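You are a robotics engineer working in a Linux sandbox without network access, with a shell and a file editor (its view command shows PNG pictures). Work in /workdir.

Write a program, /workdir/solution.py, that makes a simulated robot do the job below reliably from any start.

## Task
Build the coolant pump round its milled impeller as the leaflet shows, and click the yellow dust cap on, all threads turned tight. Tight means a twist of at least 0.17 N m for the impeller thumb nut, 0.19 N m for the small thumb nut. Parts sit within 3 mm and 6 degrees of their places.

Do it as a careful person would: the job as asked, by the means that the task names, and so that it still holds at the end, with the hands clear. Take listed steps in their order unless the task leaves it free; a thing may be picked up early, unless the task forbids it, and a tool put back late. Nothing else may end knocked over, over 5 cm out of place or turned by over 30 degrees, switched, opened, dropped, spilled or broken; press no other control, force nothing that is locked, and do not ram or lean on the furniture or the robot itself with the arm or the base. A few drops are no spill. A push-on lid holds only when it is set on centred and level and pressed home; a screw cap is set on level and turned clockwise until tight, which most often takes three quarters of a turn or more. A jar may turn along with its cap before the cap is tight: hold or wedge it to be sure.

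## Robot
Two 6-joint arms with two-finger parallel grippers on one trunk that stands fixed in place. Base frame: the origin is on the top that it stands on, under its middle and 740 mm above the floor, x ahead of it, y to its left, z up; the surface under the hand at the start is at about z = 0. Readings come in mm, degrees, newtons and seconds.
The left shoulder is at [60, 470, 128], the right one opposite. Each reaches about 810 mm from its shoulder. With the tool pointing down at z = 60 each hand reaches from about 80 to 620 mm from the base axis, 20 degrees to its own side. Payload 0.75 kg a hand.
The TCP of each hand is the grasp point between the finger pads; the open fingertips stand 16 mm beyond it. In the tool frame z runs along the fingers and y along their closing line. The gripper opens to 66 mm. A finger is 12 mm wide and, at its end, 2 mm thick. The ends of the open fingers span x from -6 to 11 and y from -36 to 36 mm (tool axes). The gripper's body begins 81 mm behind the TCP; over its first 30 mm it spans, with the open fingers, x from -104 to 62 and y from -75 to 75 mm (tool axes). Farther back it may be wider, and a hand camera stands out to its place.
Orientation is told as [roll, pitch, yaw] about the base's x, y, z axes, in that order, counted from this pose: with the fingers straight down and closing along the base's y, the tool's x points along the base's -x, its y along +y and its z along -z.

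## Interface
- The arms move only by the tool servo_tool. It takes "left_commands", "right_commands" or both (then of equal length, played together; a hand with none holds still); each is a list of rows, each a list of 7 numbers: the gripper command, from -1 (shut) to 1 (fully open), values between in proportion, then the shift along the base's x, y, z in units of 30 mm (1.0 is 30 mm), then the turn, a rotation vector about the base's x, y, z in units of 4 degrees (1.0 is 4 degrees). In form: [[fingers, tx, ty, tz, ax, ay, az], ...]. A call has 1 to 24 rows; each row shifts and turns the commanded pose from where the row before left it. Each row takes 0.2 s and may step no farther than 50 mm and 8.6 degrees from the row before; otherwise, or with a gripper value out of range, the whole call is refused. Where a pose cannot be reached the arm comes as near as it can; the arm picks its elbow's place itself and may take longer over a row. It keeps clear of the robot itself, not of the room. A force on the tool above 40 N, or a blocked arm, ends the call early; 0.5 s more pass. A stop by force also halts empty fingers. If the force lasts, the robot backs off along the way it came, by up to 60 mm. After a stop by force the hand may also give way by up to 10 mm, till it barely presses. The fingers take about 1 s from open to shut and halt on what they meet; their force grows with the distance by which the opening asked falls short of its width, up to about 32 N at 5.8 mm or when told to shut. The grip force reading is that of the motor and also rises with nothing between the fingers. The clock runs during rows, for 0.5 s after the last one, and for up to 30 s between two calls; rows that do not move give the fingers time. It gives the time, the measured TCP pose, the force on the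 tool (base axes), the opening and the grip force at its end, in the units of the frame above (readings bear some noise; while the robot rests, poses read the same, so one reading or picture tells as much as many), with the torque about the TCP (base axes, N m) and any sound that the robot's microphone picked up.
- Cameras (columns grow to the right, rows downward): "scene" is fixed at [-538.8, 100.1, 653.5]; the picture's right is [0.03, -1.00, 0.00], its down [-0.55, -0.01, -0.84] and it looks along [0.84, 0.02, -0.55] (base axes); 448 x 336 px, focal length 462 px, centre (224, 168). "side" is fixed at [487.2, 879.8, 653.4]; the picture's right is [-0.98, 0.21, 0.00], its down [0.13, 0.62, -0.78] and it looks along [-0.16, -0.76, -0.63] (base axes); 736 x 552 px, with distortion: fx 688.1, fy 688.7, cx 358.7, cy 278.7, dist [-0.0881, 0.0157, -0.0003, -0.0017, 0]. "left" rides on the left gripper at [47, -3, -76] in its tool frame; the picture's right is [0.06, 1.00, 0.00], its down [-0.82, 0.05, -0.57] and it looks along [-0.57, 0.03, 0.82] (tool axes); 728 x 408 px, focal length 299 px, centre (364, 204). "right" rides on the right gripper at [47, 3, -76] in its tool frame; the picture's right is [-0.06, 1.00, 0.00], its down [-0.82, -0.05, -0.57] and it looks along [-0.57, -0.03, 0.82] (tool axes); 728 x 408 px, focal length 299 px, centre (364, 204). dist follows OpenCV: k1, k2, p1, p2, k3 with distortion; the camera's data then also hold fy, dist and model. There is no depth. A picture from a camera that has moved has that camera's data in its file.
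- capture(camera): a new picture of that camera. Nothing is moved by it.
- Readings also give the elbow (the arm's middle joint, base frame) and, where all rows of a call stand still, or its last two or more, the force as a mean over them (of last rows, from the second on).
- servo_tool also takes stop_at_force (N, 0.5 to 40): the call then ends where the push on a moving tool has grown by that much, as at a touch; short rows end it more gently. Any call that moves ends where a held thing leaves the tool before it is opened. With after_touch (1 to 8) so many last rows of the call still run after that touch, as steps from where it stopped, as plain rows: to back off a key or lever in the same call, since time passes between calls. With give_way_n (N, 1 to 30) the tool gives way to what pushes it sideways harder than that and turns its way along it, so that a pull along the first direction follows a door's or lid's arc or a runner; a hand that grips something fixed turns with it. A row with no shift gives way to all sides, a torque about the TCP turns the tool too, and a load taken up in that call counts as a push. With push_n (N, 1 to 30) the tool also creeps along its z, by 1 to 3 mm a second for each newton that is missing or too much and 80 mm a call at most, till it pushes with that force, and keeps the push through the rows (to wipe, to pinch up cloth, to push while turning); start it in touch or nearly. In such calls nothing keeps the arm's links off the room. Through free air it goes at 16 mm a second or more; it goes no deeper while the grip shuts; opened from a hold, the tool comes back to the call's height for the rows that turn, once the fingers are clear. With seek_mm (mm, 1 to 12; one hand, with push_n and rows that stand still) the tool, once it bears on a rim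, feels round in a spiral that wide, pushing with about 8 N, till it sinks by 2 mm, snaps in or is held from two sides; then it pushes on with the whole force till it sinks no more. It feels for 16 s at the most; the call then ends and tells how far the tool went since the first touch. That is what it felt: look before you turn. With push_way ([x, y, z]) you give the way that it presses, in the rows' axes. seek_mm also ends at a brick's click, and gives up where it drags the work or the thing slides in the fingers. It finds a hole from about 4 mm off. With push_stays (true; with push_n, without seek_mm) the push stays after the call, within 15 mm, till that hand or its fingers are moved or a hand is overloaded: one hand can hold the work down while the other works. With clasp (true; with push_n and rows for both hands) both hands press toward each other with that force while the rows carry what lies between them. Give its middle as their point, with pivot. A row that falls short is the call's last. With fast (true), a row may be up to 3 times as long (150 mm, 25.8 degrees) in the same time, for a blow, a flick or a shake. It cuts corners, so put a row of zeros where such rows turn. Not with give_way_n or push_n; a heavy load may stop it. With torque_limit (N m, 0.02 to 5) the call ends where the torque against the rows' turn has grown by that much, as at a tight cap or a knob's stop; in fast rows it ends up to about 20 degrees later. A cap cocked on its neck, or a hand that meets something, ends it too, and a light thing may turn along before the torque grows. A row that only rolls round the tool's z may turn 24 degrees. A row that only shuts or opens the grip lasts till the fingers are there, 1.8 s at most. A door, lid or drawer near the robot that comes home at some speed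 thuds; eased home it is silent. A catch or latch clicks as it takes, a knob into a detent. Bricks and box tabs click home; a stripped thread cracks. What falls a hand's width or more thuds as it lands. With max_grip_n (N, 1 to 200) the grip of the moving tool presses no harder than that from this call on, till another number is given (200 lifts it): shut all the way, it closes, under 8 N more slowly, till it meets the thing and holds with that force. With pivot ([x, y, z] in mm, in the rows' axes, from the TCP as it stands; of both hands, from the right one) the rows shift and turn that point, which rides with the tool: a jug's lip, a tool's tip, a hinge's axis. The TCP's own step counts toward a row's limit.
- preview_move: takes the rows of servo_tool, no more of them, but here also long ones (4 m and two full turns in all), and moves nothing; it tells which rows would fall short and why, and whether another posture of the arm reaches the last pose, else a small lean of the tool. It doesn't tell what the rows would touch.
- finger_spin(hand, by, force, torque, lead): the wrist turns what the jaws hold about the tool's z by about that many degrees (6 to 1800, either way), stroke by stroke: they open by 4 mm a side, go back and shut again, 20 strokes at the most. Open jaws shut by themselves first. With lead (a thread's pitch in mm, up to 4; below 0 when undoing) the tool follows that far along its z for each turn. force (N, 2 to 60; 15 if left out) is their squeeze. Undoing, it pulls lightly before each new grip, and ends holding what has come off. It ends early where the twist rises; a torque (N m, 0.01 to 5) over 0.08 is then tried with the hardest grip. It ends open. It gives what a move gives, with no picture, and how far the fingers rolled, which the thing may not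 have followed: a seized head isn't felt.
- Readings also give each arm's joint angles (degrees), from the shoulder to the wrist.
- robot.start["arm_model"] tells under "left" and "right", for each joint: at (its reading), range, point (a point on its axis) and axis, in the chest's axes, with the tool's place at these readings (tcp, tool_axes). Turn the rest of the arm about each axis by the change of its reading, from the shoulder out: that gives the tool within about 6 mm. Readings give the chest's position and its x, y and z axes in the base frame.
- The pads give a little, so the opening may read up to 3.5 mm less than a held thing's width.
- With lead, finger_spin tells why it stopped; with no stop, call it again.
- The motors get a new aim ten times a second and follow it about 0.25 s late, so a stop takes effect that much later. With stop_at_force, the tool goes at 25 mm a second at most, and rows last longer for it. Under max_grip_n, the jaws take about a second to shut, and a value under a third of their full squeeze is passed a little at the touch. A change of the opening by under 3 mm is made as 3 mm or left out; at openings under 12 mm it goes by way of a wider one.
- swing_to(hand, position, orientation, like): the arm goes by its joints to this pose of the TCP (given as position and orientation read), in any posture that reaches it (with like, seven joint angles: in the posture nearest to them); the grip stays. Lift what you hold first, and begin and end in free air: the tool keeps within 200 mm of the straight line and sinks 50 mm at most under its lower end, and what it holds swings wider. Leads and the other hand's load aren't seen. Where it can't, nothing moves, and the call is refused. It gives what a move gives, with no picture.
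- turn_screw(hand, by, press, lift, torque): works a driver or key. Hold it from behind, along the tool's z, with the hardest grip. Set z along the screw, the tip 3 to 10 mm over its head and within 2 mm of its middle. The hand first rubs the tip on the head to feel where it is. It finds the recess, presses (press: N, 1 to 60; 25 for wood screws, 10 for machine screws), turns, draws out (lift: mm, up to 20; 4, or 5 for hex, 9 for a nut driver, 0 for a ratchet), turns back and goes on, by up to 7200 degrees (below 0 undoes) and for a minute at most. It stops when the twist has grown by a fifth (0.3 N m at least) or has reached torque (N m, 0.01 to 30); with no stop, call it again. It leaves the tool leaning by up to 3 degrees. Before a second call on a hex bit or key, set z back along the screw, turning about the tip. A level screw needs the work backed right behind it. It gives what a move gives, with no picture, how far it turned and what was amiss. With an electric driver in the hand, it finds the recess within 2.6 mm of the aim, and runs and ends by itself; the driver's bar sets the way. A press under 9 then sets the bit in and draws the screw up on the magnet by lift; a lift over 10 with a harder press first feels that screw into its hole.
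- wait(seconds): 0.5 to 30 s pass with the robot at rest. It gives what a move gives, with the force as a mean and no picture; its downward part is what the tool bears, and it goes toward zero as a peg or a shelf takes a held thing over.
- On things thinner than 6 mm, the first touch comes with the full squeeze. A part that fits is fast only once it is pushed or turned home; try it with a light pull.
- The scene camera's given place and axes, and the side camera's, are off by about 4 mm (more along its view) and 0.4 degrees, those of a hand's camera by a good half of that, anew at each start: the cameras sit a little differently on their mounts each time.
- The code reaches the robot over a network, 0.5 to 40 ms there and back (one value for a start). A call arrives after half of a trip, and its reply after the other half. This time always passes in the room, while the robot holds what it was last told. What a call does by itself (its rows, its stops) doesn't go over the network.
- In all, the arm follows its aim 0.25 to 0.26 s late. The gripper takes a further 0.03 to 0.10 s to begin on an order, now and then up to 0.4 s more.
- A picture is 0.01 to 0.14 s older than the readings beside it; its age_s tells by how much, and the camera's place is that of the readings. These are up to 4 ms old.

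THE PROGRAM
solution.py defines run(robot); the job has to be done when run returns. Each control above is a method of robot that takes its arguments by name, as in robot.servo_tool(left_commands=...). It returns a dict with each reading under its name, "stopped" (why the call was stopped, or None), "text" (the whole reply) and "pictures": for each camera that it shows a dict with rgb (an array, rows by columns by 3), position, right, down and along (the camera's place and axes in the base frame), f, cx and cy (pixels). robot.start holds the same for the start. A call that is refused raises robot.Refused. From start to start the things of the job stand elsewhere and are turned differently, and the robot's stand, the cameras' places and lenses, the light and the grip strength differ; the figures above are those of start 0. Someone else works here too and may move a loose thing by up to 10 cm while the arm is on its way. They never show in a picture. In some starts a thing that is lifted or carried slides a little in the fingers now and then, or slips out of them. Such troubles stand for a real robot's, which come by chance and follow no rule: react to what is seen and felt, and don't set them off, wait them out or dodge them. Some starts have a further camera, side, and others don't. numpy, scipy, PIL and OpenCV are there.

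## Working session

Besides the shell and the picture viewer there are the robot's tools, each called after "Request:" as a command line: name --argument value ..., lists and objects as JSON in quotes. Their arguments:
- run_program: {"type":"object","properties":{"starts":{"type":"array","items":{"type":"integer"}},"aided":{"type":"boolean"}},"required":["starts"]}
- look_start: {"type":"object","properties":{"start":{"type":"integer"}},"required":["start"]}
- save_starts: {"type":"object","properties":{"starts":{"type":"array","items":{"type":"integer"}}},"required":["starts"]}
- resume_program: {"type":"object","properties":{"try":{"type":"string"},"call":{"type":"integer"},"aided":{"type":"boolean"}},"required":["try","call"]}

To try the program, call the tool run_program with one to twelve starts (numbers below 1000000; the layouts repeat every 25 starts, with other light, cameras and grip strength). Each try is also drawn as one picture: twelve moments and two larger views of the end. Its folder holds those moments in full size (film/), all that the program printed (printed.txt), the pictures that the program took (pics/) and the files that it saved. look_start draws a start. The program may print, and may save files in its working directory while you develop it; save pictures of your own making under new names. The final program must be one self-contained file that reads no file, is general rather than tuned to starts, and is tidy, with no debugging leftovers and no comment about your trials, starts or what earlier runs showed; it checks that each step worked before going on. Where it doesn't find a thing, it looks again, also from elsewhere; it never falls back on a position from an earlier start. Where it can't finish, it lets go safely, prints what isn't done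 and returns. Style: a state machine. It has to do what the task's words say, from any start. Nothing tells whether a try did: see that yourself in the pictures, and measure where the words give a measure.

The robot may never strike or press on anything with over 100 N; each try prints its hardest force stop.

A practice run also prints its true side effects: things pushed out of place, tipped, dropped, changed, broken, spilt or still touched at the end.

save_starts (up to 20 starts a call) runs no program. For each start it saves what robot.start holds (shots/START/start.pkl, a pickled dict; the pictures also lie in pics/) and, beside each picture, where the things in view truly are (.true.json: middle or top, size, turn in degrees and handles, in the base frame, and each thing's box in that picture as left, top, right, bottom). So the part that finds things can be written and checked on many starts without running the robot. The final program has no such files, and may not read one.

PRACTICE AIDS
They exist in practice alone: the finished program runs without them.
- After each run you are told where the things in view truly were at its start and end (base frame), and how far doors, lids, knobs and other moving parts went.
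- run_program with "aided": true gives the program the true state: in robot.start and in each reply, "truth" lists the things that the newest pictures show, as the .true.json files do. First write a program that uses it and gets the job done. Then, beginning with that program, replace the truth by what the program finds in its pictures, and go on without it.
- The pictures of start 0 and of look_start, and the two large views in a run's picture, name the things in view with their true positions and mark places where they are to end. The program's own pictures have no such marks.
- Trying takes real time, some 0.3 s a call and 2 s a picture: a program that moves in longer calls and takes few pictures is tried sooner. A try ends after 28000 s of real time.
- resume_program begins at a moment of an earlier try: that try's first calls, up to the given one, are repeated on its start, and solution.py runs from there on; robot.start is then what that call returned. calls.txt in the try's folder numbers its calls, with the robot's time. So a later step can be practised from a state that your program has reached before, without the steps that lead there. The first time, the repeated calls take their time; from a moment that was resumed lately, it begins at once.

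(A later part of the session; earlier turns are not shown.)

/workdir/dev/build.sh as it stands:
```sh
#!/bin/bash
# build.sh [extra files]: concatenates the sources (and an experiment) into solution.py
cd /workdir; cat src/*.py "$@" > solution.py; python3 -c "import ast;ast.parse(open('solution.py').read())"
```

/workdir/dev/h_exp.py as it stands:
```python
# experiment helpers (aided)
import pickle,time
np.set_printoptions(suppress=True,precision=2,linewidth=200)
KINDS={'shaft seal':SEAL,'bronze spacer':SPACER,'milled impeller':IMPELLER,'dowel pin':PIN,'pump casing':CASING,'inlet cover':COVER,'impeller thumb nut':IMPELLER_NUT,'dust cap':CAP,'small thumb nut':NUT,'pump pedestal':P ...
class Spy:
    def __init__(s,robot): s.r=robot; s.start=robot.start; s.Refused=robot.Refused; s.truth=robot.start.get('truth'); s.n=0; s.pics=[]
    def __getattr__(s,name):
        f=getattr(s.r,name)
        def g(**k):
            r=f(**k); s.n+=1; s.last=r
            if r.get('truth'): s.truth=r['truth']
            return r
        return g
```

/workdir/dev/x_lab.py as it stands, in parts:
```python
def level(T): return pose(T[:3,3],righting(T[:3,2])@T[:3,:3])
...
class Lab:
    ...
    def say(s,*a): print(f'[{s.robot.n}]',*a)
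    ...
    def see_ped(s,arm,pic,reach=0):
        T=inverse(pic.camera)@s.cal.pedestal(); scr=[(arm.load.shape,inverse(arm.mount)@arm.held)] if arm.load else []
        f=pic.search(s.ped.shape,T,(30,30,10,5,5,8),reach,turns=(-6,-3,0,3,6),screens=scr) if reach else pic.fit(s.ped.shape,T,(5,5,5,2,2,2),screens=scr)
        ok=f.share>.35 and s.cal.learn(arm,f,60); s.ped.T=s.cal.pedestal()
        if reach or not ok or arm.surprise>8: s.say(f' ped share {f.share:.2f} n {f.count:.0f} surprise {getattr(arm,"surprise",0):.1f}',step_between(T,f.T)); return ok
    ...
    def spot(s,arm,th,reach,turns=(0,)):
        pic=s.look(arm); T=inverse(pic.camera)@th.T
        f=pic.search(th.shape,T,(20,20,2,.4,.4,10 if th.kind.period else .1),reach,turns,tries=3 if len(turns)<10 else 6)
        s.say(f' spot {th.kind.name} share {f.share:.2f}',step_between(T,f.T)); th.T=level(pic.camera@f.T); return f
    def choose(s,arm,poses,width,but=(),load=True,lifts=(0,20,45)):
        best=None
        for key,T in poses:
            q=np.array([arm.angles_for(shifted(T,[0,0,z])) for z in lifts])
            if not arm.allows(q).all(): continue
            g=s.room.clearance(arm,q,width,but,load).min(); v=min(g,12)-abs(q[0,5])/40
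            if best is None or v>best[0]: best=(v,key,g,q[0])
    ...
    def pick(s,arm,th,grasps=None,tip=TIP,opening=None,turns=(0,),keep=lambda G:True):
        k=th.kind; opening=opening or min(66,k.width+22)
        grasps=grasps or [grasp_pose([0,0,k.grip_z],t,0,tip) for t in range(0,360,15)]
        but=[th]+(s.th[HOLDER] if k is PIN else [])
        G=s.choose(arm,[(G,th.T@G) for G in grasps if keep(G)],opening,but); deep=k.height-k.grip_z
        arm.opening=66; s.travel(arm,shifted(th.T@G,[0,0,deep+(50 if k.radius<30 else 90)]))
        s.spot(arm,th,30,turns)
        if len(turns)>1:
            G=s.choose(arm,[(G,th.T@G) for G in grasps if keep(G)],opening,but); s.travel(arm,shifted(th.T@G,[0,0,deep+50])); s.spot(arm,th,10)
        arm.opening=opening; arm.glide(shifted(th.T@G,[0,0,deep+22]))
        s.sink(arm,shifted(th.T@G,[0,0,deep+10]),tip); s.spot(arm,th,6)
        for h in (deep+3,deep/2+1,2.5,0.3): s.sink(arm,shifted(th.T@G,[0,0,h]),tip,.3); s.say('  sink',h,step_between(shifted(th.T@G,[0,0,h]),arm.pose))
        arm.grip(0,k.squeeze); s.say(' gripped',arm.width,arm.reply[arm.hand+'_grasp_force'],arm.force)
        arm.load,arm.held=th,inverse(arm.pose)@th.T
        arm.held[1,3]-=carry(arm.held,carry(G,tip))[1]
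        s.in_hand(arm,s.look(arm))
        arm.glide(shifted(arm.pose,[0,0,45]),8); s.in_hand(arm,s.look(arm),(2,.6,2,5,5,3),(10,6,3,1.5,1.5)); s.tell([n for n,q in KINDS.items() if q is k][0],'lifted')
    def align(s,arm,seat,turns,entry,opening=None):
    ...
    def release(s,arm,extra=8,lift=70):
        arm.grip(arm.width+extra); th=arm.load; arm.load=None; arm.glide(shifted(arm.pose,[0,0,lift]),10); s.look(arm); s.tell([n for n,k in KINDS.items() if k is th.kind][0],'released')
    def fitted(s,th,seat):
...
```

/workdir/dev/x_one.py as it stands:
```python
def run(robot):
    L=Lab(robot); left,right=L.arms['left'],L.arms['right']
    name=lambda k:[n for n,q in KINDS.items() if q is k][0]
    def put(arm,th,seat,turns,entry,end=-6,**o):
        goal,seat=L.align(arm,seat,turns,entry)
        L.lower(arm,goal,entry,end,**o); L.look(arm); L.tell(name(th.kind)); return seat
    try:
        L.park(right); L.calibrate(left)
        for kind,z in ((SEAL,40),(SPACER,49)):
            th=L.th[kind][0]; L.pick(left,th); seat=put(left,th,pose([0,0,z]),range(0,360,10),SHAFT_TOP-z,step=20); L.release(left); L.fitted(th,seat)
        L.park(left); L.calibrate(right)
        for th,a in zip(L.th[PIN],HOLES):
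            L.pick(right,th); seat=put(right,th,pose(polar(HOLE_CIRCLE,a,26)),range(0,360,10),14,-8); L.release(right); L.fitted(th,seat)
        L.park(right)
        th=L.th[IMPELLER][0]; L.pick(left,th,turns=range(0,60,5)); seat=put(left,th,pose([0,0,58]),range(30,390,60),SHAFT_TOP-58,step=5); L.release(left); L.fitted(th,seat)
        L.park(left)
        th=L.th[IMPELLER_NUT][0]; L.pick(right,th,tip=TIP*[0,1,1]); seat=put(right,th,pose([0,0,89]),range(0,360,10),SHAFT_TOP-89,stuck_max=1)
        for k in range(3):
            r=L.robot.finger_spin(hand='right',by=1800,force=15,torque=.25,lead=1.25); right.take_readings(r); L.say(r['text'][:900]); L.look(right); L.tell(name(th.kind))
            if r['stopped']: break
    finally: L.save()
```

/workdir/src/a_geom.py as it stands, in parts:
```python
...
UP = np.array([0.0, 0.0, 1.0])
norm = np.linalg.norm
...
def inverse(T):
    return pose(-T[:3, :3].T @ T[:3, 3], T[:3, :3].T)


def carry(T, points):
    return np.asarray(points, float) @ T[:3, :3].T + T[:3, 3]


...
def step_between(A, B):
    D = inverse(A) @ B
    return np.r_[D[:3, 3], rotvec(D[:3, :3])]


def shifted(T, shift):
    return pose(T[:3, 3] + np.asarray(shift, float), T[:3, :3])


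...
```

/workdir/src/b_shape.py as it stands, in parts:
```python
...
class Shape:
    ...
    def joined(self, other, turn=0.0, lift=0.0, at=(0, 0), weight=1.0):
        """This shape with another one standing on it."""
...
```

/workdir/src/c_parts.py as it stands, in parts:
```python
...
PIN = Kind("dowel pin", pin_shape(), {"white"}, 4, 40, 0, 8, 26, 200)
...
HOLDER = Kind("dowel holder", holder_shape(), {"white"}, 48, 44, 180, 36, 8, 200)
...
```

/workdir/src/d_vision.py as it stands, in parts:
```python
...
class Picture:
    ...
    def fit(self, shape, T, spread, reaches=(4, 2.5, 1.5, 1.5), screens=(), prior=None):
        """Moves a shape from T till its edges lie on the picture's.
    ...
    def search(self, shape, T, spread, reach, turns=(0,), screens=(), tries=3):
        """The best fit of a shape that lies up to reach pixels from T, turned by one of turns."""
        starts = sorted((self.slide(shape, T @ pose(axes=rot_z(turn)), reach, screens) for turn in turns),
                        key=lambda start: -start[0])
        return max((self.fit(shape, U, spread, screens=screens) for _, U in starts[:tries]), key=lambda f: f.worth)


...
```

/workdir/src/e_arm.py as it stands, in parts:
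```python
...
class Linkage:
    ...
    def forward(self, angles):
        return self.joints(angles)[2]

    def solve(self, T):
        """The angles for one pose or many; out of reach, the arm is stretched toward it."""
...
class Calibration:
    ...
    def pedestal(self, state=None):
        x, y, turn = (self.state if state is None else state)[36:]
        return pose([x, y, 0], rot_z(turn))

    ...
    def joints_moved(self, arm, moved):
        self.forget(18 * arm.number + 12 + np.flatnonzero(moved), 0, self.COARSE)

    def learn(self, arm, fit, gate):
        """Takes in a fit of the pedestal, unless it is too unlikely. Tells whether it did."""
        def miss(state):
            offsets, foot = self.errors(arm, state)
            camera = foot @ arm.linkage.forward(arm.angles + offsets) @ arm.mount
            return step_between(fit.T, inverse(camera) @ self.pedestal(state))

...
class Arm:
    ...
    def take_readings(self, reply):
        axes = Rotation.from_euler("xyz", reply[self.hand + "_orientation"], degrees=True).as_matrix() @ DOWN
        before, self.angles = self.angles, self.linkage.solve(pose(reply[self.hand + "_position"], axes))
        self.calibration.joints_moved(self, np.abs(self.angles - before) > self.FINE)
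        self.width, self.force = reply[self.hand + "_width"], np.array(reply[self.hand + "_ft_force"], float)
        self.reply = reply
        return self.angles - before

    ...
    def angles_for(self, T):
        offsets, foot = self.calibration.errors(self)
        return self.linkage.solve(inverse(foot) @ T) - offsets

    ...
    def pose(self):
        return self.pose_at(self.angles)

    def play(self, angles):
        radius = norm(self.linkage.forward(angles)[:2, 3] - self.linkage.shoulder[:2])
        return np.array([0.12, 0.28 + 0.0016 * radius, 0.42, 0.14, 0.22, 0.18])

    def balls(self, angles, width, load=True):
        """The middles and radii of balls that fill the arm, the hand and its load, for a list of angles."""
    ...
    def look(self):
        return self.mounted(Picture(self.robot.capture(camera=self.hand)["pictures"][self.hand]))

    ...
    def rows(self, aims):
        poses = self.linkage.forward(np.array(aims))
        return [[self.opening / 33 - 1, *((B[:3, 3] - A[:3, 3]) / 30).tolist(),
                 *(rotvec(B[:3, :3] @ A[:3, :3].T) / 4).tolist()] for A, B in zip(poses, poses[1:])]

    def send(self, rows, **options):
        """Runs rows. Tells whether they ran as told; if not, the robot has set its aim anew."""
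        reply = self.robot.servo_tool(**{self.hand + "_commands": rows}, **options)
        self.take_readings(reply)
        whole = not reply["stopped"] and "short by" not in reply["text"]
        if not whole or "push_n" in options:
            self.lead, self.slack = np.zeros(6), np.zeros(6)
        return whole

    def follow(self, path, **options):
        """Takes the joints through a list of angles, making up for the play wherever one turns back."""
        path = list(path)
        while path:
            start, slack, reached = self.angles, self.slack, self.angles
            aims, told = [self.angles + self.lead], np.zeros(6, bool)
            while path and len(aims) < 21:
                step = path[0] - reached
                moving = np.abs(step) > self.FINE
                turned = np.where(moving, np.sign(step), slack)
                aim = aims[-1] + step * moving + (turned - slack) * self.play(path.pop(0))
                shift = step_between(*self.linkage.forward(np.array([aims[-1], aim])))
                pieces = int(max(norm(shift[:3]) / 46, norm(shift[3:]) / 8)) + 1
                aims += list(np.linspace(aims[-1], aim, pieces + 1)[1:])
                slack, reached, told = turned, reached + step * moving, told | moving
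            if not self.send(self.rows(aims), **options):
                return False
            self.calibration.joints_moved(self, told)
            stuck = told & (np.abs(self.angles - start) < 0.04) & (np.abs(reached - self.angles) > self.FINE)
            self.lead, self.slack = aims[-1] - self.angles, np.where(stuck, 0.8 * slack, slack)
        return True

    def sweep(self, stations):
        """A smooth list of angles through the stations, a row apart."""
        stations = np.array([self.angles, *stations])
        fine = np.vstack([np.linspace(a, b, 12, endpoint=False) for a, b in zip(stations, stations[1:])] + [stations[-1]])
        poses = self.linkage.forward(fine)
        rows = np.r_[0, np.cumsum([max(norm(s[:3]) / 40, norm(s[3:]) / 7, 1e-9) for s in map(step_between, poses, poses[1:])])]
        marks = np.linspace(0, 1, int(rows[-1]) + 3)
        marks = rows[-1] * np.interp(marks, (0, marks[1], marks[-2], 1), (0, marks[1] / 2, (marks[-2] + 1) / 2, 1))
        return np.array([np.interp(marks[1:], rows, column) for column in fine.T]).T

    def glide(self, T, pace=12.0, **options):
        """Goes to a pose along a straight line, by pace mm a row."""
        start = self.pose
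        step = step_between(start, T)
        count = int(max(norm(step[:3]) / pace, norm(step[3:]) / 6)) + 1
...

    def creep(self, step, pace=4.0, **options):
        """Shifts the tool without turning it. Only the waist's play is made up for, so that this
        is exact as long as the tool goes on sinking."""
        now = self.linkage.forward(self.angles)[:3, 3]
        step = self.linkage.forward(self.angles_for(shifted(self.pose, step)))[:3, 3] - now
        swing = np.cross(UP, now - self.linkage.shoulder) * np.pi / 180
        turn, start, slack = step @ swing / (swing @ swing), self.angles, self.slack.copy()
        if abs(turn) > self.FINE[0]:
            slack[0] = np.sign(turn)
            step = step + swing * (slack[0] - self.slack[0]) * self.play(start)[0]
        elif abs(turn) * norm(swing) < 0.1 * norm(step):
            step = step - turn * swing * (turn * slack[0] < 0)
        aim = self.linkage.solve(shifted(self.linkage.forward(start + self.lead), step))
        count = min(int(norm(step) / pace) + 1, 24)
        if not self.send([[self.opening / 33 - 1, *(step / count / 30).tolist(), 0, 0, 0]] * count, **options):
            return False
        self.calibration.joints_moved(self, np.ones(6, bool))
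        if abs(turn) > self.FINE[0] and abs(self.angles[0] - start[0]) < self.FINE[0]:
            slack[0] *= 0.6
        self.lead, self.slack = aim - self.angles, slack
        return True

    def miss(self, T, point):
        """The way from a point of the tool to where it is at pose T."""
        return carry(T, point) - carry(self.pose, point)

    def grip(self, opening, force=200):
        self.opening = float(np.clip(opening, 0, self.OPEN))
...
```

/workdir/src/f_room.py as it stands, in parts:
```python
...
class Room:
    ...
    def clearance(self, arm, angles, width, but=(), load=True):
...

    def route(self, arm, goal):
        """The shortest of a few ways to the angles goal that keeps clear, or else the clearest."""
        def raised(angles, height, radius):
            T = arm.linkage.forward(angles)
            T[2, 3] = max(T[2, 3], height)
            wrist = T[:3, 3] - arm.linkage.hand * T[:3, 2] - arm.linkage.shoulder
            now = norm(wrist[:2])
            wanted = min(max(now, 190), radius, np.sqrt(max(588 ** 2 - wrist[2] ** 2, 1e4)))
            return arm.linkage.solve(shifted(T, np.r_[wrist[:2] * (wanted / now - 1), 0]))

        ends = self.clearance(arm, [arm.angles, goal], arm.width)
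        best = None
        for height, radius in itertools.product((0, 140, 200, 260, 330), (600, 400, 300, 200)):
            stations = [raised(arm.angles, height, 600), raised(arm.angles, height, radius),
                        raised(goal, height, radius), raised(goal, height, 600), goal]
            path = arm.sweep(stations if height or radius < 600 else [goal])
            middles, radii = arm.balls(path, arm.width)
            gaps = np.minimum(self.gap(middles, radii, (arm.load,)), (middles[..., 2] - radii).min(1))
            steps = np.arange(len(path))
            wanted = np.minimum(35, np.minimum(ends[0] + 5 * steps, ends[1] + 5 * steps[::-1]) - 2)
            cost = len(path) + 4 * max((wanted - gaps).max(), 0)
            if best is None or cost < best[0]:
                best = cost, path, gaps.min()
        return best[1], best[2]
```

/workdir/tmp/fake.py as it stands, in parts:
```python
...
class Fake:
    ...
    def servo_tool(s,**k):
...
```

```bash
cd /workdir && python3 - <<'E'
s=open('src/e_arm.py').read()
i=s.index('    def send(self'); j=s.index('    def sweep(self')
s=s[:i]+'''    def send(self, rows, **options):
        """Runs rows. Tells whether they ran as told; if not, the robot has set its aim anew."""
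        reply = self.robot.servo_tool(**{self.hand + "_commands": rows}, **options)
        self.take_readings(reply)
        whole = not reply["stopped"] and "short by" not in reply["text"]
        if not whole or "push_n" in options:
            self.lead, self.slack = np.zeros(6), np.zeros(6)
        return whole

    def note_move(self, start, aim, told, way):
        """A joint that went about as far as told stands at the end of its play; any other has wound up."""
        moved, lead = self.angles - start, aim - self.angles
        free = (np.abs(told) > 0.1) & (np.abs(moved - told) < 0.4 * np.abs(told))
        self.slack = np.where(free, way, self.slack + (lead - self.lead) / self.play(self.angles))
        self.lead = lead
        self.calibration.joints_moved(self, np.abs(told) > self.FINE)

    def follow(self, path, **options):
        """Takes the joints through a list of angles, making up for the play wherever one turns back."""
        path = list(path)
        while path:
            start, slack, reached = self.angles, self.slack, self.angles
            aims = [self.angles + self.lead]
            while path and len(aims) < 21:
                step = path[0] - reached
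                moving = np.abs(step) > self.FINE
                turned = np.where(moving, np.sign(step), slack)
                aim = aims[-1] + step * moving + (turned - slack) * self.play(path.pop(0))
                shift = step_between(*self.linkage.forward(np.array([aims[-1], aim])))
                pieces = int(max(norm(shift[:3]) / 46, norm(shift[3:]) / 8)) + 1
                aims += list(np.linspace(aims[-1], aim, pieces + 1)[1:])
                slack, reached = turned, reached + step * moving
            if not self.send(self.rows(aims), **options):
                return False
            self.note_move(start, aims[-1], reached - start, slack)
        return True

'''+s[j:]
i=s.index('    def creep(self'); j=s.index('    def miss(self')
s=s[:i]+'''    def creep(self, step, pace=3.0, **options):
        """Shifts the tool without turning it. Only the waist's play is made up for, so that this
        is exact as long as the tool goes on sinking."""
        start, goal = self.angles, self.angles_for(shifted(self.pose, step))
        now, then = self.linkage.forward(np.array([start, goal]))[:, :3, 3]
        step, turn = then - now, goal[0] - start[0]
        if abs(turn) > self.FINE[0] and np.sign(turn) * self.slack[0] < 1:
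            step += np.cross(UP, now - self.linkage.shoulder) * np.radians((np.sign(turn) - self.slack[0]) * self.play(start)[0])
        aim = self.linkage.solve(shifted(self.linkage.forward(start + self.lead), step))
        count = min(int(norm(step) / pace) + 1, 24)
        if not self.send([[self.opening / 33 - 1, *(step / count / 30).tolist(), 0, 0, 0]] * count, **options):
            return False
        self.note_move(start, aim, goal - start, np.sign(goal - start))
        self.slack[0] = np.clip(self.slack[0], -1, 1)
        return True

    def rise(self, height, pace=10.0):
        """Goes straight up till the tool is that high."""
        goal = shifted(self.pose, [0, 0, height - self.pose[2, 3]])
        for _ in range(3):
            if self.pose[2, 3] < height - 5:
                self.glide(goal, pace)

'''+s[j:]
open('src/e_arm.py','w').write(s)
s=open('src/f_room.py').read()
s=s.replace("ends = self.clearance(arm, [arm.angles, goal], arm.width)","width = arm.width if arm.load else max(arm.width, arm.opening)\n        ends = self.clearance(arm, [arm.angles, goal], width)")
s=s.replace("arm.balls(path, arm.width)","arm.balls(path, width)").replace("wanted = np.minimum(35, np.minimum(ends[0] + 5 * steps, ends[1] + 5 * steps[::-1]) - 2)","wanted = np.minimum(45, np.minimum(ends[0] + 8 * steps, ends[1] + 8 * steps[::-1]))")
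open('src/f_room.py','w').write(s)
s=open('dev/x_lab.py').read()
s=s.replace("arm.glide(shifted(arm.pose,[0,0,lift]),10); s.look(arm)","arm.rise(max(arm.pose[2,3]+30,145)); s.look(arm)")
s=s.replace("arm.glide(shifted(arm.pose,[0,0,45]),8); s.in_hand","arm.rise(arm.pose[2,3]+50,8); s.in_hand")
s=s.replace("ok=f.share>.35 and s.cal.learn(arm,f,60); s.ped.T=s.cal.pedestal()","ok=f.share>.35 and s.cal.learn(arm,f,60); s.ped.T=s.cal.pedestal(); assert f.share>.25 or 'Fake' in str(s.robot.r),f.share")
s=s.replace("arm.grip(0,k.squeeze);","arm.grip(0,k.squeeze); assert arm.width>3;")
open('dev/x_lab.py','w').write(s)
E
sed -i "s/L.say(r\['text'\]\[:900\])/L.say(r['text'].split('chest axes')[-1][40:],r['right_position'],r['right_orientation'],r['right_width'],r['right_wrist_torque'])/" dev/x_one.py
dev/build.sh dev/h_exp.py dev/x_lab.py dev/x_one.py && python3 tmp/fake.py 14 | tail -1; cut -c1-190 runs/010_start14/printed.txt | sed 's/  */ /g' | sed -n 76,100p
```

```text
[240]    truth  impeller thumb nut [  2.12 181.73  11.  ] yaw -36.0 tilt 0 [0.0, 21.0]
[91] ped share 0.08 n 202 surprise 0.0 [-10.66 3.36 -0.82 0.02 0.06 -2.96]
[94] ped share 0.06 n 195 surprise 0.0 [-19.89 -0.24 -0.97 -0.76 1.82 -0.77]
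[94] offsets [0. 0. 0. 0. 0. 0.] [208.67 -21.72] -135.35658999670173
[94] choose gap 35.3 [100.86 -2.43 130.52 0. 51.91 5.86]
[96] spot dowel pin share 0.23 [-12.19 14.03 0.02 0.04 -0.02 0. ]
[99] spot dowel pin share 0.27 [ 2.46 0.19 0.04 -0.13 -0.02 0. ]
[100] sink 17 [-0.28 -0.26 -0.25 -0.1 -0.4 -0.1 ]
[101] sink 8.0 [-3.11 1.1 -8.15 -0.2 -1.4 -0.2 ]
[102] sink 2.5 [ -4.32 1.19 -14.25 -0.21 -2. -0.4 ]
[103] sink 0.3 [ -6.96 1.56 -16.45 -0.63 -4.3 -0.72]
[104] gripped 0.0 17.0 [-1.5 -3.9 1.5]
[105] held share 0.11 grip at [13.55 0.71 31.99] axis [-4.71 1.89] step [ 0.21 -0.26 0.18 0.97 -0.16 -0. ] w 0.0
[107] held share 0.16 grip at [14.34 1.21 32.16] axis [-4.21 1.64] step [ 0.7 -0.45 -0.22 -0.37 0.42 -0. ] w 0.0
[107] truth lifted dowel pin [344.12 -65.7 24. ] yaw -100.0 tilt 0 [4.0, 44.0]
[107] truth lifted dowel pin [393.84 -62.58 24. ] yaw -101.0 tilt 0 [4.0, 44.0]
[107] choose gap 25.6 [65.76 31.68 71.4 2.06 72.86 -5.03]
[109] held share 0.05 grip at [14.13 1.61 32.13] axis [-4.63 2.29] step [ 0.02 -0.1 0.06 0.74 -0.24 0. ] w 0.0
[109] ped share 0.13 n 67 surprise 0.0 [ 5.97 0.07 -0.47 -0.87 0.29 -0.09]
[110] off 28 [1.53 2.22 0.47] [-0.22 0.08 0.06]
[111] off 20 [-0.73 0.06 0.62] [0.13 0.17 0.17]
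[112] off 14 [-0.01 -0.09 2.14] [0.5 0.03 0.17]
[114] ped share 0.08 n 88 surprise 0.0 [-0.5 -1.39 -1.4 -0.46 0.42 -0.03]
[114] off 9 [-0.45 -0.66 1.41] [ 0.56 -0.09 0.16]
[116] ped share 0.07 n 86 surprise 0.0 [ 0.38 -0.05 0.19 0.36 -0.21 -0.1 ]
[116] off 5 [ 0.26 -0.56 2.66] [ 0.85 -0.2 0.16]
```

```bash
cd /workdir && python3 - <<'E'
s=open('dev/x_lab.py').read()
s=s.replace("""        pic=s.look(arm); T=inverse(pic.camera)@th.T
""","""        pic=s.look(arm); T=inverse(pic.camera)@th.T
        if th.kind is PIN:
            ho=s.th[HOLDER][0]; pins=[p for p in s.th[PIN] if p in s.room.things]; sh=ho.shape; xs=[25*np.sign(carry(inverse(ho.T),p.T[:3,3])[0]) for p in pins]
            for x in xs: sh=sh.joined(PIN.shape,0,4,(x,0))
            U=inverse(pic.camera)@ho.T; g=pic.search(sh,U,(20,20,2,.4,.4,10),reach,(-6,-3,0,3,6)); ho.T=level(pic.camera@g.T)
            for p,x in zip(pins,xs): p.T=ho.T@pose([x,0,4])
            T=inverse(pic.camera)@th.T; f=pic.fit(th.shape,T,(.6,.6,.2,2,2,.1),(2.5,1.5,1.5),screens=[(ho.shape,g.T)])
            s.say(f' spot holder share {g.share:.2f}',step_between(U,g.T),f'pin {f.share:.2f}',step_between(T,f.T)); th.T=pic.camera@f.T; return f
""")
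open('dev/x_lab.py','w').write(s)
E
dev/build.sh dev/h_exp.py dev/x_lab.py dev/x_one.py && python3 tmp/fake.py 14 | tail -1
```

```text
[241]    truth  impeller thumb nut [  2.12 181.73  11.  ] yaw -36.0 tilt 0 [0.0, 21.0]
```

Request:
run_program --starts '[14]' --aided true

```text
start 14: the program ran to its end; ended at 326 s after 313 calls; force stops 0; side effects: pm spinner is still touched; picture: runs/011_start14/film.png
truly, at the start (base frame, mm): shaft seal middle [84.0, 21.0, 5.0], turned 111.0 degrees; bronze spacer middle [107.0, 183.0, 5.0], turned 159.0 degrees; milled impeller middle [330.0, 192.0, 16.0], turned 78.0 degrees; dowel pin middle [7.0, -196.0, 24.0], turned -100.0 degrees; dowel pin middle [-2.0, -245.0, 24.0], turned -100.0 degrees; pump casing middle [436.0, 81.0, 20.0], turned -7.0 degrees; inlet cover middle [181.0, -279.0, 19.0], turned 166.0 degrees; impeller thumb nut middle [332.0, -151.0, 11.0], turned -36.0 degrees; dust cap middle [59.0, -332.0, 7.0], turned 148.0 degrees; small thumb nut middle [236.0, 247.0, 8.0], turned 94.0 degrees; small thumb nut middle [-89.0, -153.0, 8.0], turned -49.0 degrees; small thumb nut middle [-106.0, -360.0, 8.0], turned 151.0 degrees; pump pedestal middle [205.0, -21.0, 51.0], turned -135.0 degrees; leaflet middle [573.0, -198.0, 133.0], turned -135.0 degrees; dowel holder middle [2.0, -220.0, 10.0], turned -100.0 degrees
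truly, at the end (base frame, mm): shaft seal middle [205.0, -21.0, 44.0], turned -5.0 degrees; bronze spacer middle [205.0, -21.0, 53.0], turned 174.0 degrees; milled impeller middle [205.0, -21.0, 73.0], turned 45.0 degrees; dowel pin middle [255.0, -8.0, 46.0], turned -125.0 degrees; dowel pin middle [168.0, 15.0, 46.0], turned -135.0 degrees; pump casing middle [436.0, 81.0, 20.0], turned -7.0 degrees; inlet cover middle [181.0, -279.0, 19.0], turned 166.0 degrees; impeller thumb nut middle [205.0, -21.0, 106.0], turned -165.0 degrees; dust cap middle [59.0, -332.0, 7.0], turned 148.0 degrees; small thumb nut middle [236.0, 247.0, 8.0], turned 94.0 degrees; small thumb nut middle [-89.0, -153.0, 8.0], turned -49.0 degrees; small thumb nut middle [-106.0, -360.0, 8.0], turned 151.0 degrees; pump pedestal middle [205.0, -21.0, 51.0], turned -135.0 degrees; dowel holder middle [4.0, -222.0, 10.0], turned -101.0 degrees; leaflet middle [573.0, -198.0, 133.0], turned -135.0 degrees
.54] [  3.3 -11.4   7.5] 20.9 
[267]   lower 3 [0.67 0.14 0.25] [  5.3 -17.   11.8] 20.9 
[268]   lower 3 [1.09 0.04 0.06] [  4.8 -13.7  14.2] 20.9 
[269]    truth  milled impeller [-0.  0. 73.] yaw 45.0 tilt 0 [58.0, 89.0]
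[272]    truth released milled impeller [-0.  0. 73.] yaw 45.0 tilt 0 [58.0, 89.0]
[273]  choose gap 45.9 [ 50.18  22.05 100.88  -0.35  56.84  -6.47]
[275]  spot impeller thumb nut share 0.60 [ 2.65 -0.12 -1.67  0.06 -0.1   0.  ]
[278]  spot impeller thumb nut share 0.65 [-0.23 -0.03  0.08  0.05 -0.12  0.  ]
[279]   sink 20.5 [-0.33 -0.6  -0.44 -0.54  0.1  -0.2 ]
[280]   sink 9.75 [ 0.13 -0.13  0.39 -0.52  0.1  -0.18]
[281]   sink 2.5 [-1.43 -0.54  0.44 -0.52  0.   -0.17]
[282]   sink 0.3 [ 0.71  0.02  0.73 -0.51  0.2  -0.16]
[283]  gripped 20.9 22.5 [0.3 0.8 6.4]
[284]  held share 0.47 grip at [-1.05 -0.1  13.79] axis [-0.16  0.75] step [ 0.12 -0.28  0.38 -0.37 -0.34 -0.  ] w 20.9
[286]  held share 0.56 grip at [-1.16 -0.09 13.76] axis [0.58 0.66] step [-0.01  0.16  0.03  0.75  0.09  0.  ] w 20.9
[286]    truth lifted impeller thumb nut [  1.41 178.19  60.  ] yaw -36.0 tilt 1 [49.0, 71.0]
[286]  choose gap 4.6 [71.99 24.67 78.17  0.31 77.31  4.54]
[288]  held share 0.57 grip at [-1.26 -0.08 13.88] axis [0.45 0.62] step [-0.02  0.09 -0.13 -0.13  0.03 -0.  ] w 20.9
[288]  ped share 0.67 n 142 surprise 2.1 [ 0.09  0.2  -0.01 -0.1  -0.17 -0.13]
[289]  off 28 [ 0.62  0.98 -0.44] [-0.03  0.29  0.46]
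[290]  off 20 [-0.41 -0.3  -0.64] [-0.02  0.06  0.14]
[291]  off 14 [-0.23  0.26  2.27] [0.2  0.07 0.03]
[293]  off 9 [0.16 0.29 2.87] [ 0.59 -0.01  0.19]
[295]  off 5 [-0.21  0.26  1.35] [ 0.78 -0.1   0.16]
[297]  off 2 [-1.12  0.18 -0.07] [ 0.74 -0.09  0.12]
[299]  off 28 [-1.35  0.59 -0.46] [-0.11  0.19  0.17]
[300]  off 20 [0.02 0.44 4.84] [0.17 0.07 0.16]
[301]  off 14 [-0.11 -0.05 -0.55] [0.21 0.16 0.13]
[303]  off 9 [ 0.25 -0.43  0.07] [0.18 0.14 0.17]
[305]  off 5 [-0.18 -0.47 -0.18] [0.18 0.13 0.2 ]
[307]  off 2 [ 0.27 -0.41  0.82] [0.18 0.12 0.2 ]
[308]   lower 3 [-0.01 -0.24  8.94] [0.6 1.5 4.9] 20.9 
[309]   lower 3 [0.17 0.21 6.74] [ 1.5  5.7 10.8] 20.9 
[310]   lower 3 [0.54 0.1  6.24] [ 3.1  7.4 17.1] 21.2 
[311]    truth  impeller thumb nut [ -0.   0. 107.] yaw -23.0 tilt 0 [96.0, 117.0]
[312] 0, 0.0, 1.0]]
fingers rolled: 153.0
strokes: 5
stopped: the arm has no room for the strokes [205.8, -20.7, 118.6] [-0.7, 0.5, -85.6] 20.9 [0.13, 0.1, -0.01]
[313]    truth  impeller thumb nut [ -0.   0. 106.] yaw -165.0 tilt 0 [96.0, 117.0]
```

```bash
cd /workdir && cut -c1-170 runs/011_start14/printed.txt | sed 's/  */ /g' | grep -v "sink [0-9][0-9]\|off 28\|off 20\|off 14" | sed -n 7,175p
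```

```text
[8] choose gap 10.2 [ -86.86 26.49 93.66 0.52 60.72 -133.67]
[11] spot shaft seal share 0.72 [-2.48 -3.4 -0.13 0. -0.01 -0. ]
[14] spot shaft seal share 0.74 [ 0.32 -0.15 0.42 -0.02 0.01 0. ]
[15] sink 9.5 [ 0.43 0.35 -1.11 0.38 -0.32 0.15]
[16] sink 4.25 [ 0.21 -0.53 0.94 0.38 -0.32 0.04]
[17] sink 2.5 [-0.47 0.54 0.6 0.19 -0.43 0.04]
[18] sink 0.3 [-0.26 0.49 -0. 0.19 -0.43 0.03]
[19] gripped 27.3 10.2 [ 0.6 -10.1 9.6]
[20] held share 0.68 grip at [ 2.77 0.06 15.08] axis [-0.01 0.23] step [ 0.16 -0.23 -0.37 -0.48 0.42 -0. ] w 27.3
[22] held share 0.73 grip at [ 2.72 0.05 15.17] axis [ 0.34 -0.17] step [ 0.04 -0.05 -0.09 -0.1 -0.53 -0. ] w 27.3
[22] truth lifted shaft seal [ 55.15 -117.38 54. ] yaw 111.0 tilt 0 [49.0, 59.0]
[22] choose gap 2.8 [-73.14 36.67 67.63 0.29 76.93 -3.74]
[25] held share 0.68 grip at [ 2.74 0.06 15.51] axis [ 0.36 -0.59] step [ 0.01 0.03 -0.33 0.2 -0.37 0. ] w 27.3
[25] ped share 0.81 n 97 surprise 2.9 [-0.73 0.12 -0.07 0.11 0.17 -0.05]
[30] off 9 [ 0.51 0.07 -1.54] [-0.09 -0.28 0.02]
[32] off 5 [-0.56 -0.17 -1.84] [ 0.12 -0.19 0.02]
[34] off 2 [-0.57 -0.89 0.85] [ 0.09 -0.18 0.02]
[40] off 9 [-0.82 -0.52 0.01] [ 0.18 -0.02 0.12]
[42] off 5 [-0.51 0.29 0.9 ] [-0.01 -0.08 0.23]
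[44] off 2 [0.3 0.36 2.68] [-0.25 -0.08 0.23]
[45] lower 3 [ 0.38 0.33 61.05] [ 4.8 -18.4 3.2] 27.3 
[46] lower 3 [-0.22 0.18 58.15] [ 6.6 -17.4 2.1] 27.3 
[47] lower 3 [ 0.25 0.26 57.45] [ 4.4 -17.1 3.1] 27.3 
[48] lower 3 [ 0.15 0.19 54.65] [ 4.6 -15.8 2.7] 27.3 
[49] lower 20 [ 0.3 0.11 39.86] [ 2.9 -11.8 4.3] 27.3 
[50] lower 20 [-0.11 0.31 24.87] [ 1.7 -4.5 6.1] 27.3 
[51] lower 20 [ 0.24 -0.21 8.57] [ 1.5 -4. 5.6] 27.3 
[52] lower 5.572226539026836 [ 0.25 -0.08 1.97] [ 2.1 -2.9 5.8] 27.3 
[53] lower 3 [ 0.29 -0.3 -0.63] [ 1.2 -5.1 8.6] 27.3 
[54] lower 3 [ 0.29 -0.3 -1.03] [ 1.7 -7.6 13.7] 27.3 
[55] lower 3 [ 0.78 0.01 -2.33] [ 2.9 -11.8 16.1] 27.5 
[56] lower 3 [ 0.82 0.02 -2.33] [ 3.1 -7.2 18.7] 27.3 
[57] lower 3 [ 0.88 0.01 -2.32] [ 2.3 -5.3 22.1] 27.3 
[58] truth shaft seal [-0. 0. 45.] yaw -5.0 tilt 0 [40.0, 49.0]
[61] truth released shaft seal [-0. 0. 45.] yaw -6.0 tilt 0 [40.0, 49.0]
[61] choose gap 93.0 [-80.88 3.06 130.19 0.69 47.64 4.21]
[63] spot bronze spacer share 0.85 [-2.76 -2.04 -0.35 0.07 0.01 -0. ]
[66] spot bronze spacer share 0.81 [ 0.23 -0.48 1.91 0.01 -0.02 -0. ]
[67] sink 9.5 [-0.04 0.14 0.31 -0.26 -0.05 0.47]
[68] sink 4.25 [-0.1 -0.67 0.37 -0.26 -0.05 0.46]
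[69] sink 2.5 [ 0.18 -0.51 0.12 -0.27 -0.05 0.46]
[70] sink 0.3 [-0.08 -0.13 0.41 -0.26 -0.14 0.35]
[71] gripped 20.0 21.6 [-0.1 -0.2 7.2]
[72] held share 0.84 grip at [ 3.76 -0.05 15.12] axis [0.89 0.06] step [ 0.05 -0. -0.15 0.71 0.64 -0. ] w 20.0
[74] held share 0.70 grip at [ 3.93 -0.05 14.9 ] axis [-4.36 0.81] step [ 0.22 -0.33 0.23 -4.2 -3.25 0.01] w 20.0
[74] truth lifted bronze spacer [ -75.66 -212.84 54. ] yaw 158.0 tilt 0 [49.0, 58.0]
[74] choose gap 2.1 [-73.85 32.72 72.94 2.17 71.02 -4.53]
[76] held share 0.82 grip at [ 4.12 -0.12 14.59] axis [-0.35 0.22] step [ 0.06 -0.01 0.3 3.2 2.5 -0. ] w 20.0
[76] ped share 0.73 n 112 surprise 1.7 [-0.37 0.04 -0.14 -0.03 0.2 -0.01]
[81] off 9 [-0.19 -0.08 5.04] [-0.43 -0.06 0.3 ]
[83] off 5 [ 1.15 -0.44 3.3 ] [-0.91 -0.13 0.32]
[85] off 2 [-0.82 -0.49 -2.45] [-0.67 -0.04 0.23]
[91] off 9 [ 0.08 0.39 -1.26] [0.04 0.01 0.04]
[93] off 5 [-0.64 -0.69 -1.12] [0.15 0.07 0.04]
[95] off 2 [-0.54 -0.72 1.03] [0.11 0.04 0.07]
[101] off 9 [-0.73 0.21 -3.35] [ 0.36 0.36 -0.16]
[103] off 5 [-0.87 0.15 0.05] [ 0.37 0.37 -0.16]
[105] off 2 [ 0.47 -0.01 2.39] [ 0.08 0.26 -0.14]
[106] lower 3 [ 0.38 -0.11 49.46] [ 2.3 -5.9 5.9] 20.0 
[107] lower 3 [ 1.08 -0.31 48.36] [ 1.7 -4.2 6.3] 20.0 
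[108] lower 3 [ 1.02 -0.41 44.56] [ 0.8 -1.4 4.5] 20.0 
[109] lower 20 [-0.48 -0.46 24.96] [ 0.2 -1.3 7.3] 20.0 
[110] lower 20 [-0.72 -0.51 5.96] [ 0.4 -1.2 6.9] 20.0 
[111] lower 3 [-0.72 -0.41 2.86] [ 0.2 -2.5 6.7] 20.0 
[112] lower 3 [-0.98 -0.32 1.96] [ 1.5 -5. 14.3] 20.0 
[113] lower 3 [-0.16 -0.23 0.85] [ 2.1 -5.2 15.4] 20.0 
[114] lower 3 [ 0.15 -0.41 -0.35] [ 1.9 -3.7 16.2] 20.0 
[115] lower 3 [ 1. -0.32 -1.45] [ 0.5 -2.7 17.2] 20.0 
[116] lower 3 [ 1.06 -0.31 -1.66] [ 2.7 -5.6 21.8] 20.0 
[117] lower 3 [ 1.12 -0.31 -1.66] [ 1.6 -2.8 23.6] 20.0 
[118] truth bronze spacer [ 0.71 0.71 54. ] yaw 174.0 tilt 0 [49.0, 58.0]
[122] truth released bronze spacer [-0. 0. 54.] yaw 174.0 tilt 0 [49.0, 58.0]
[125] ped share 0.75 n 200 surprise 0.9 [ 0.74 -3.44 3.11 0.38 0.65 2.38]
[127] ped share 0.74 n 203 surprise 2.5 [-0.78 -0.75 -0.85 -0.07 0.21 -0.11]
[130] ped share 0.61 n 195 surprise 1.9 [ 0.36 -0.63 0.24 -0.31 -0.07 -0.03]
[130] offsets [-0.76 0.25 0.07 0.67 0.24 1.39] [208.58 -22.51] -135.21668794986869
[130] choose gap 35.3 [101.66 -2.82 130.55 -0.6 51.67 4.44]
[132] spot holder share 0.75 [-0.35 2.56 1.63 -0.04 -0.17 -0.01] pin 0.57 [-0.13 0.22 0. 0.27 -0.38 -0. ]
[135] spot holder share 0.74 [-0.18 -0.09 0.08 -0.03 -0.18 0.16] pin 0.52 [-0.05 -0.04 0. -0.08 -0.18 0. ]
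[137] sink 8.0 [ 0.49 0.17 0.34 -0.44 0.08 0.53]
[138] sink 2.5 [ 0.62 0.15 -0.16 -0.43 0.07 0.54]
[139] sink 0.3 [-0.08 -0.75 0.34 -0.43 0.07 0.55]
[140] gripped 7.0 22.2 [-0.7 -0.2 4.7]
[141] held share 0.25 grip at [ 3.92 0.04 14.53] axis [0.6 0.63] step [ 0.16 0.1 -0.23 0.12 0.37 0. ] w 7.0
[143] held share 0.76 grip at [ 3.56 -0.06 14.75] axis [1.38 0.71] step [-0.72 -0.05 -0.22 -0.12 0.77 -0. ] w 7.0
[143] truth lifted dowel pin [264.46 -18.38 73. ] yaw -100.0 tilt 0 [53.0, 93.0]
[143] truth lifted dowel pin [304.76 13.44 24. ] yaw -101.0 tilt 0 [4.0, 44.0]
[143] choose gap 11.8 [67.16 34.42 69.65 0.04 76.79 -4.42]
[145] held share 0.67 grip at [ 3.42 -0. 14.78] axis [1. 0.58] step [ 0.06 -0.11 -0.03 -0.04 -0.4 0. ] w 7.0
[145] ped share 0.73 n 132 surprise 7.1 [ 0.45 0.57 0.09 -0.41 -0.2 0.2 ]
[150] off 9 [-1.53 -1.15 -6.03] [ 0.27 0.54 -0.19]
[152] off 5 [-1.81 -1.1 -2.64] [ 0.2 0.51 -0.2 ]
[154] off 2 [-1.65 0.75 0.32] [ 0.21 0.48 -0.21]
[160] off 9 [-0.5 -0.34 0.67] [ 0.51 0.41 -0.19]
[162] off 5 [ 0.71 -0.45 2.88] [ 0.9 0.26 -0.2 ]
[164] off 2 [-0.15 -0.35 0.88] [ 0.99 0.23 -0.22]
[165] lower 3 [ 0.63 0.81 15.92] [ 5.2 10.6 2.1] 6.7 
[166] lower 3 [ 0.46 0.55 13.61] [ 4.8 12. 2.6] 6.7 
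[167] lower 3 [-0.03 0.54 11.11] [ 4.3 10.8 2.4] 6.7 
[168] lower 3 [ 0.4 0.47 10.6 ] [3.3 8.8 3.2] 6.7 
[169] lower 3 [0.55 0.15 7.79] [2.9 8.5 3.6] 6.7 
[170] lower 4.7898222437478495 [ 0.05 -0.1 4.29] [2.4 8.3 3.9] 6.7 
[171] lower 3 [ 0.43 -0.08 4.08] [0.1 2.1 2.3] 6.7 
[172] lower 3 [0.41 0.1 2.08] [2.1 4.8 5.5] 6.7 
[173] lower 3 [ 0.6 0.15 -0.04] [2.2 6.1 6.6] 6.7 
[174] lower 3 [ 1.46 0.24 -0.45] [ 1.9 7.4 12.5] 7.0 
[175] lower 3 [ 2.04 0.48 -1.16] [ 2.9 10.4 15.3] 7.0 
[176] truth dowel pin [-45.96 26.16 46. ] yaw -125.0 tilt 1 [26.0, 66.0]
[176] truth dowel pin [304.76 13.44 24. ] yaw -101.0 tilt 0 [4.0, 44.0]
[179] truth released dowel pin [-44.55 26.16 46. ] yaw -125.0 tilt 0 [26.0, 66.0]
[179] truth released dowel pin [304.76 13.44 24. ] yaw -101.0 tilt 0 [4.0, 44.0]
[179] choose gap 79.5 [105.52 -11.25 139.29 -0.36 51.37 -7.09]
[181] spot holder share 0.77 [ 0.1 1.61 -0.87 0.02 -0.11 -1.71] pin 0.55 [-0.1 0.03 0. 0.4 -0.23 -0. ]
[184] spot holder share 0.74 [ 0.09 -0.61 -0.32 0.16 -0.02 0.12] pin 0.60 [-0.08 -0.04 -0.01 0.33 -0.01 -0. ]
[186] sink 8.0 [-0.49 0.02 0.9 -0.62 -0.01 0.63]
[187] sink 2.5 [ 0.18 0.31 -0.71 -0.72 -0.01 0.63]
[188] sink 0.3 [-0.3 -0.4 0.69 -0.71 0.09 0.64]
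[189] gripped 7.0 21.6 [-0.7 -0.8 7. ]
[190] held share 0.36 grip at [ 4.07 0.26 14.96] axis [-0.61 -0.28] step [ 0.91 -0.3 -0.31 -0.47 -1.19 -0. ] w 7.0
[192] held share 0.79 grip at [ 3.65 -0.28 15.14] axis [ 0.72 -0.89] step [-1.03 -0.28 -0.17 -1.18 0.86 0. ] w 6.7
[192] truth lifted dowel pin [-44.55 26.16 46. ] yaw -125.0 tilt 0 [26.0, 66.0]
[192] truth lifted dowel pin [305.47 9.9 73. ] yaw -102.0 tilt 1 [53.0, 94.0]
[192] choose gap 12.2 [77.96 32.94 72.04 -1.21 75.29 1.63]
[194] held share 0.60 grip at [ 3.72 -0.07 15.13] axis [ 0.7 -0.36] step [0.06 0.07 0.01 0.47 0.24 0. ] w 6.7
[194] ped share 0.67 n 130 surprise 3.8 [ 0.05 0.17 0.83 0.15 -0.14 -0.14]
[199] ped share 0.62 n 107 surprise 11.4 [ 0.41 0.01 0.74 0.31 -0.28 0.22]
[199] off 9 [ 0.83 -0.73 0.01] [0.04 0.34 0.35]
[201] ped share 0.61 n 103 surprise 10.4 [ 0.82 -0.36 0.55 0.27 -0.27 0.25]
[201] off 5 [ 0.4 0.12 -0.24] [0.1 0.35 0.29]
[203] ped share 0.60 n 96 surprise 9.6 [ 0.57 0.31 0.54 0.27 -0.28 0.25]
[203] off 2 [-0.53 0.11 -0.55] [0.05 0.39 0.24]
[204] lower 3 [-0.31 0.18 13.71] [0.5 0.3 4. ] 6.7 
[205] lower 3 [ 0.62 -0.35 9.9 ] [1.4 5.3 5.1] 6.7 
[206] lower 6.898985102786028 [ 0.49 -0.24 4.99] [0.7 3.4 5.1] 6.7 
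[207] lower 3 [ 0.78 -0.18 0.9 ] [0. 2.2 5. ] 6.7 
[208] lower 3 [ 0.63 -0.15 -1.01] [ 1.1 5.7 10.4] 6.7 
[209] lower 3 [ 1.21 -0.15 -1.12] [ 3. 7.3 14.3] 6.7 
[210] lower 3 [ 2.1 -0.54 -2.74] [ 2.9 10.4 15.5] 7.0 
[211] lower 3 [ 2.47 0.3 -3.66] [ 2.9 8.1 15.9] 7.0 
[212] lower 3 [ 2.9 0.34 -5.47] [ 2.5 8.6 17.1] 7.0 
[213] lower 3 [ 3.23 0.14 -7.89] [ 2.9 8.4 16.8] 7.0 
[214] truth dowel pin [-44.55 26.16 46. ] yaw -125.0 tilt 0 [26.0, 66.0]
[214] truth dowel pin [ -0. -52.33 46. ] yaw -135.0 tilt 2 [26.0, 66.0]
[217] truth released dowel pin [-44.55 26.16 46. ] yaw -125.0 tilt 0 [26.0, 66.0]
[217] truth released dowel pin [ 0.71 -51.62 46. ] yaw -135.0 tilt 0 [26.0, 66.0]
[218] choose gap 75.3 [-45.85 15.46 107.09 0.72 58.3 0.23]
[220] spot impeller share 0.90 [-0.71 -3.17 -0.68 -0.01 0.01 28.75]
[220] choose gap 72.8 [-45.69 16.01 106.39 0.72 58.45 1.65]
[222] spot impeller share 0.90 [-0.01 0.19 0.22 0.09 -0.01 1.34]
[225] spot impeller share 0.77 [ 0.22 -0.23 -0.28 0.01 -0.01 -0.34]
[227] sink 5.0 [ 0.21 0.01 -0.31 0.13 -0.35 -0.52]
[228] sink 2.5 [-0.42 0.05 -0.41 0.13 -0.35 -0.52]
[229] sink 0.3 [ 0.55 0.54 1.29 0.12 -0.35 -0.53]
[230] gripped 20.9 21.8 [ 3. -3. 6.6]
[231] held share 0.88 grip at [ 2.72 0.02 13.65] axis [-0.47 -0.19] step [ 0.18 0.1 -0.06 0.09 -0.09 -0.3 ] w 20.9
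[233] held share 0.65 grip at [ 2.71 0.03 13.64] axis [-0.3 -0.21] step [-0.06 -0.06 0.02 -0.11 0.13 0.01] w 20.9
[233] truth lifted milled impeller [-239.71 -60.1 65. ] yaw 78.0 tilt 0 [49.0, 80.0]
[233] choose gap 9.2 [-73.27 34.27 64.64 0.49 81.69 5.22]
[235] held share 0.80 grip at [ 2.73 0.01 13.72] axis [-0.4 -0.17] step [ 0.03 0.07 -0.09 0.09 -0.06 0.03] w 20.9
[235] ped share 0.83 n 62 surprise 3.1 [-0.15 0.58 -0.61 -0.14 0.08 -0.09]
[240] off 9 [-0.6 1.31 -0.69] [0.22 0.04 0.04]
[242] off 5 [-0.14 0.23 1.1 ] [ 0.12 0.02 -0.04]
[244] off 2 [ 0.2 -0.9 0.52] [ 0.01 -0. -0.05]
[250] off 9 [-0.91 -0.34 1.98] [ 0.03 0. -0.05]
[252] off 5 [1.01 0.3 6.18] [-0.51 -0.12 0.04]
[254] off 2 [ 0.02 0.31 -2.64] [-0.32 -0.07 0.05]
[255] lower 3 [-0.26 0.42 37.2 ] [ 6.2 -18.9 3.8] 20.9 
[256] lower 3 [-0.85 0.38 33.4 ] [ 5.8 -19.5 4.7] 20.9 
[257] lower 5 [-1.06 0.46 28.12] [ 5.5 -18.2 4. ] 20.9 
```

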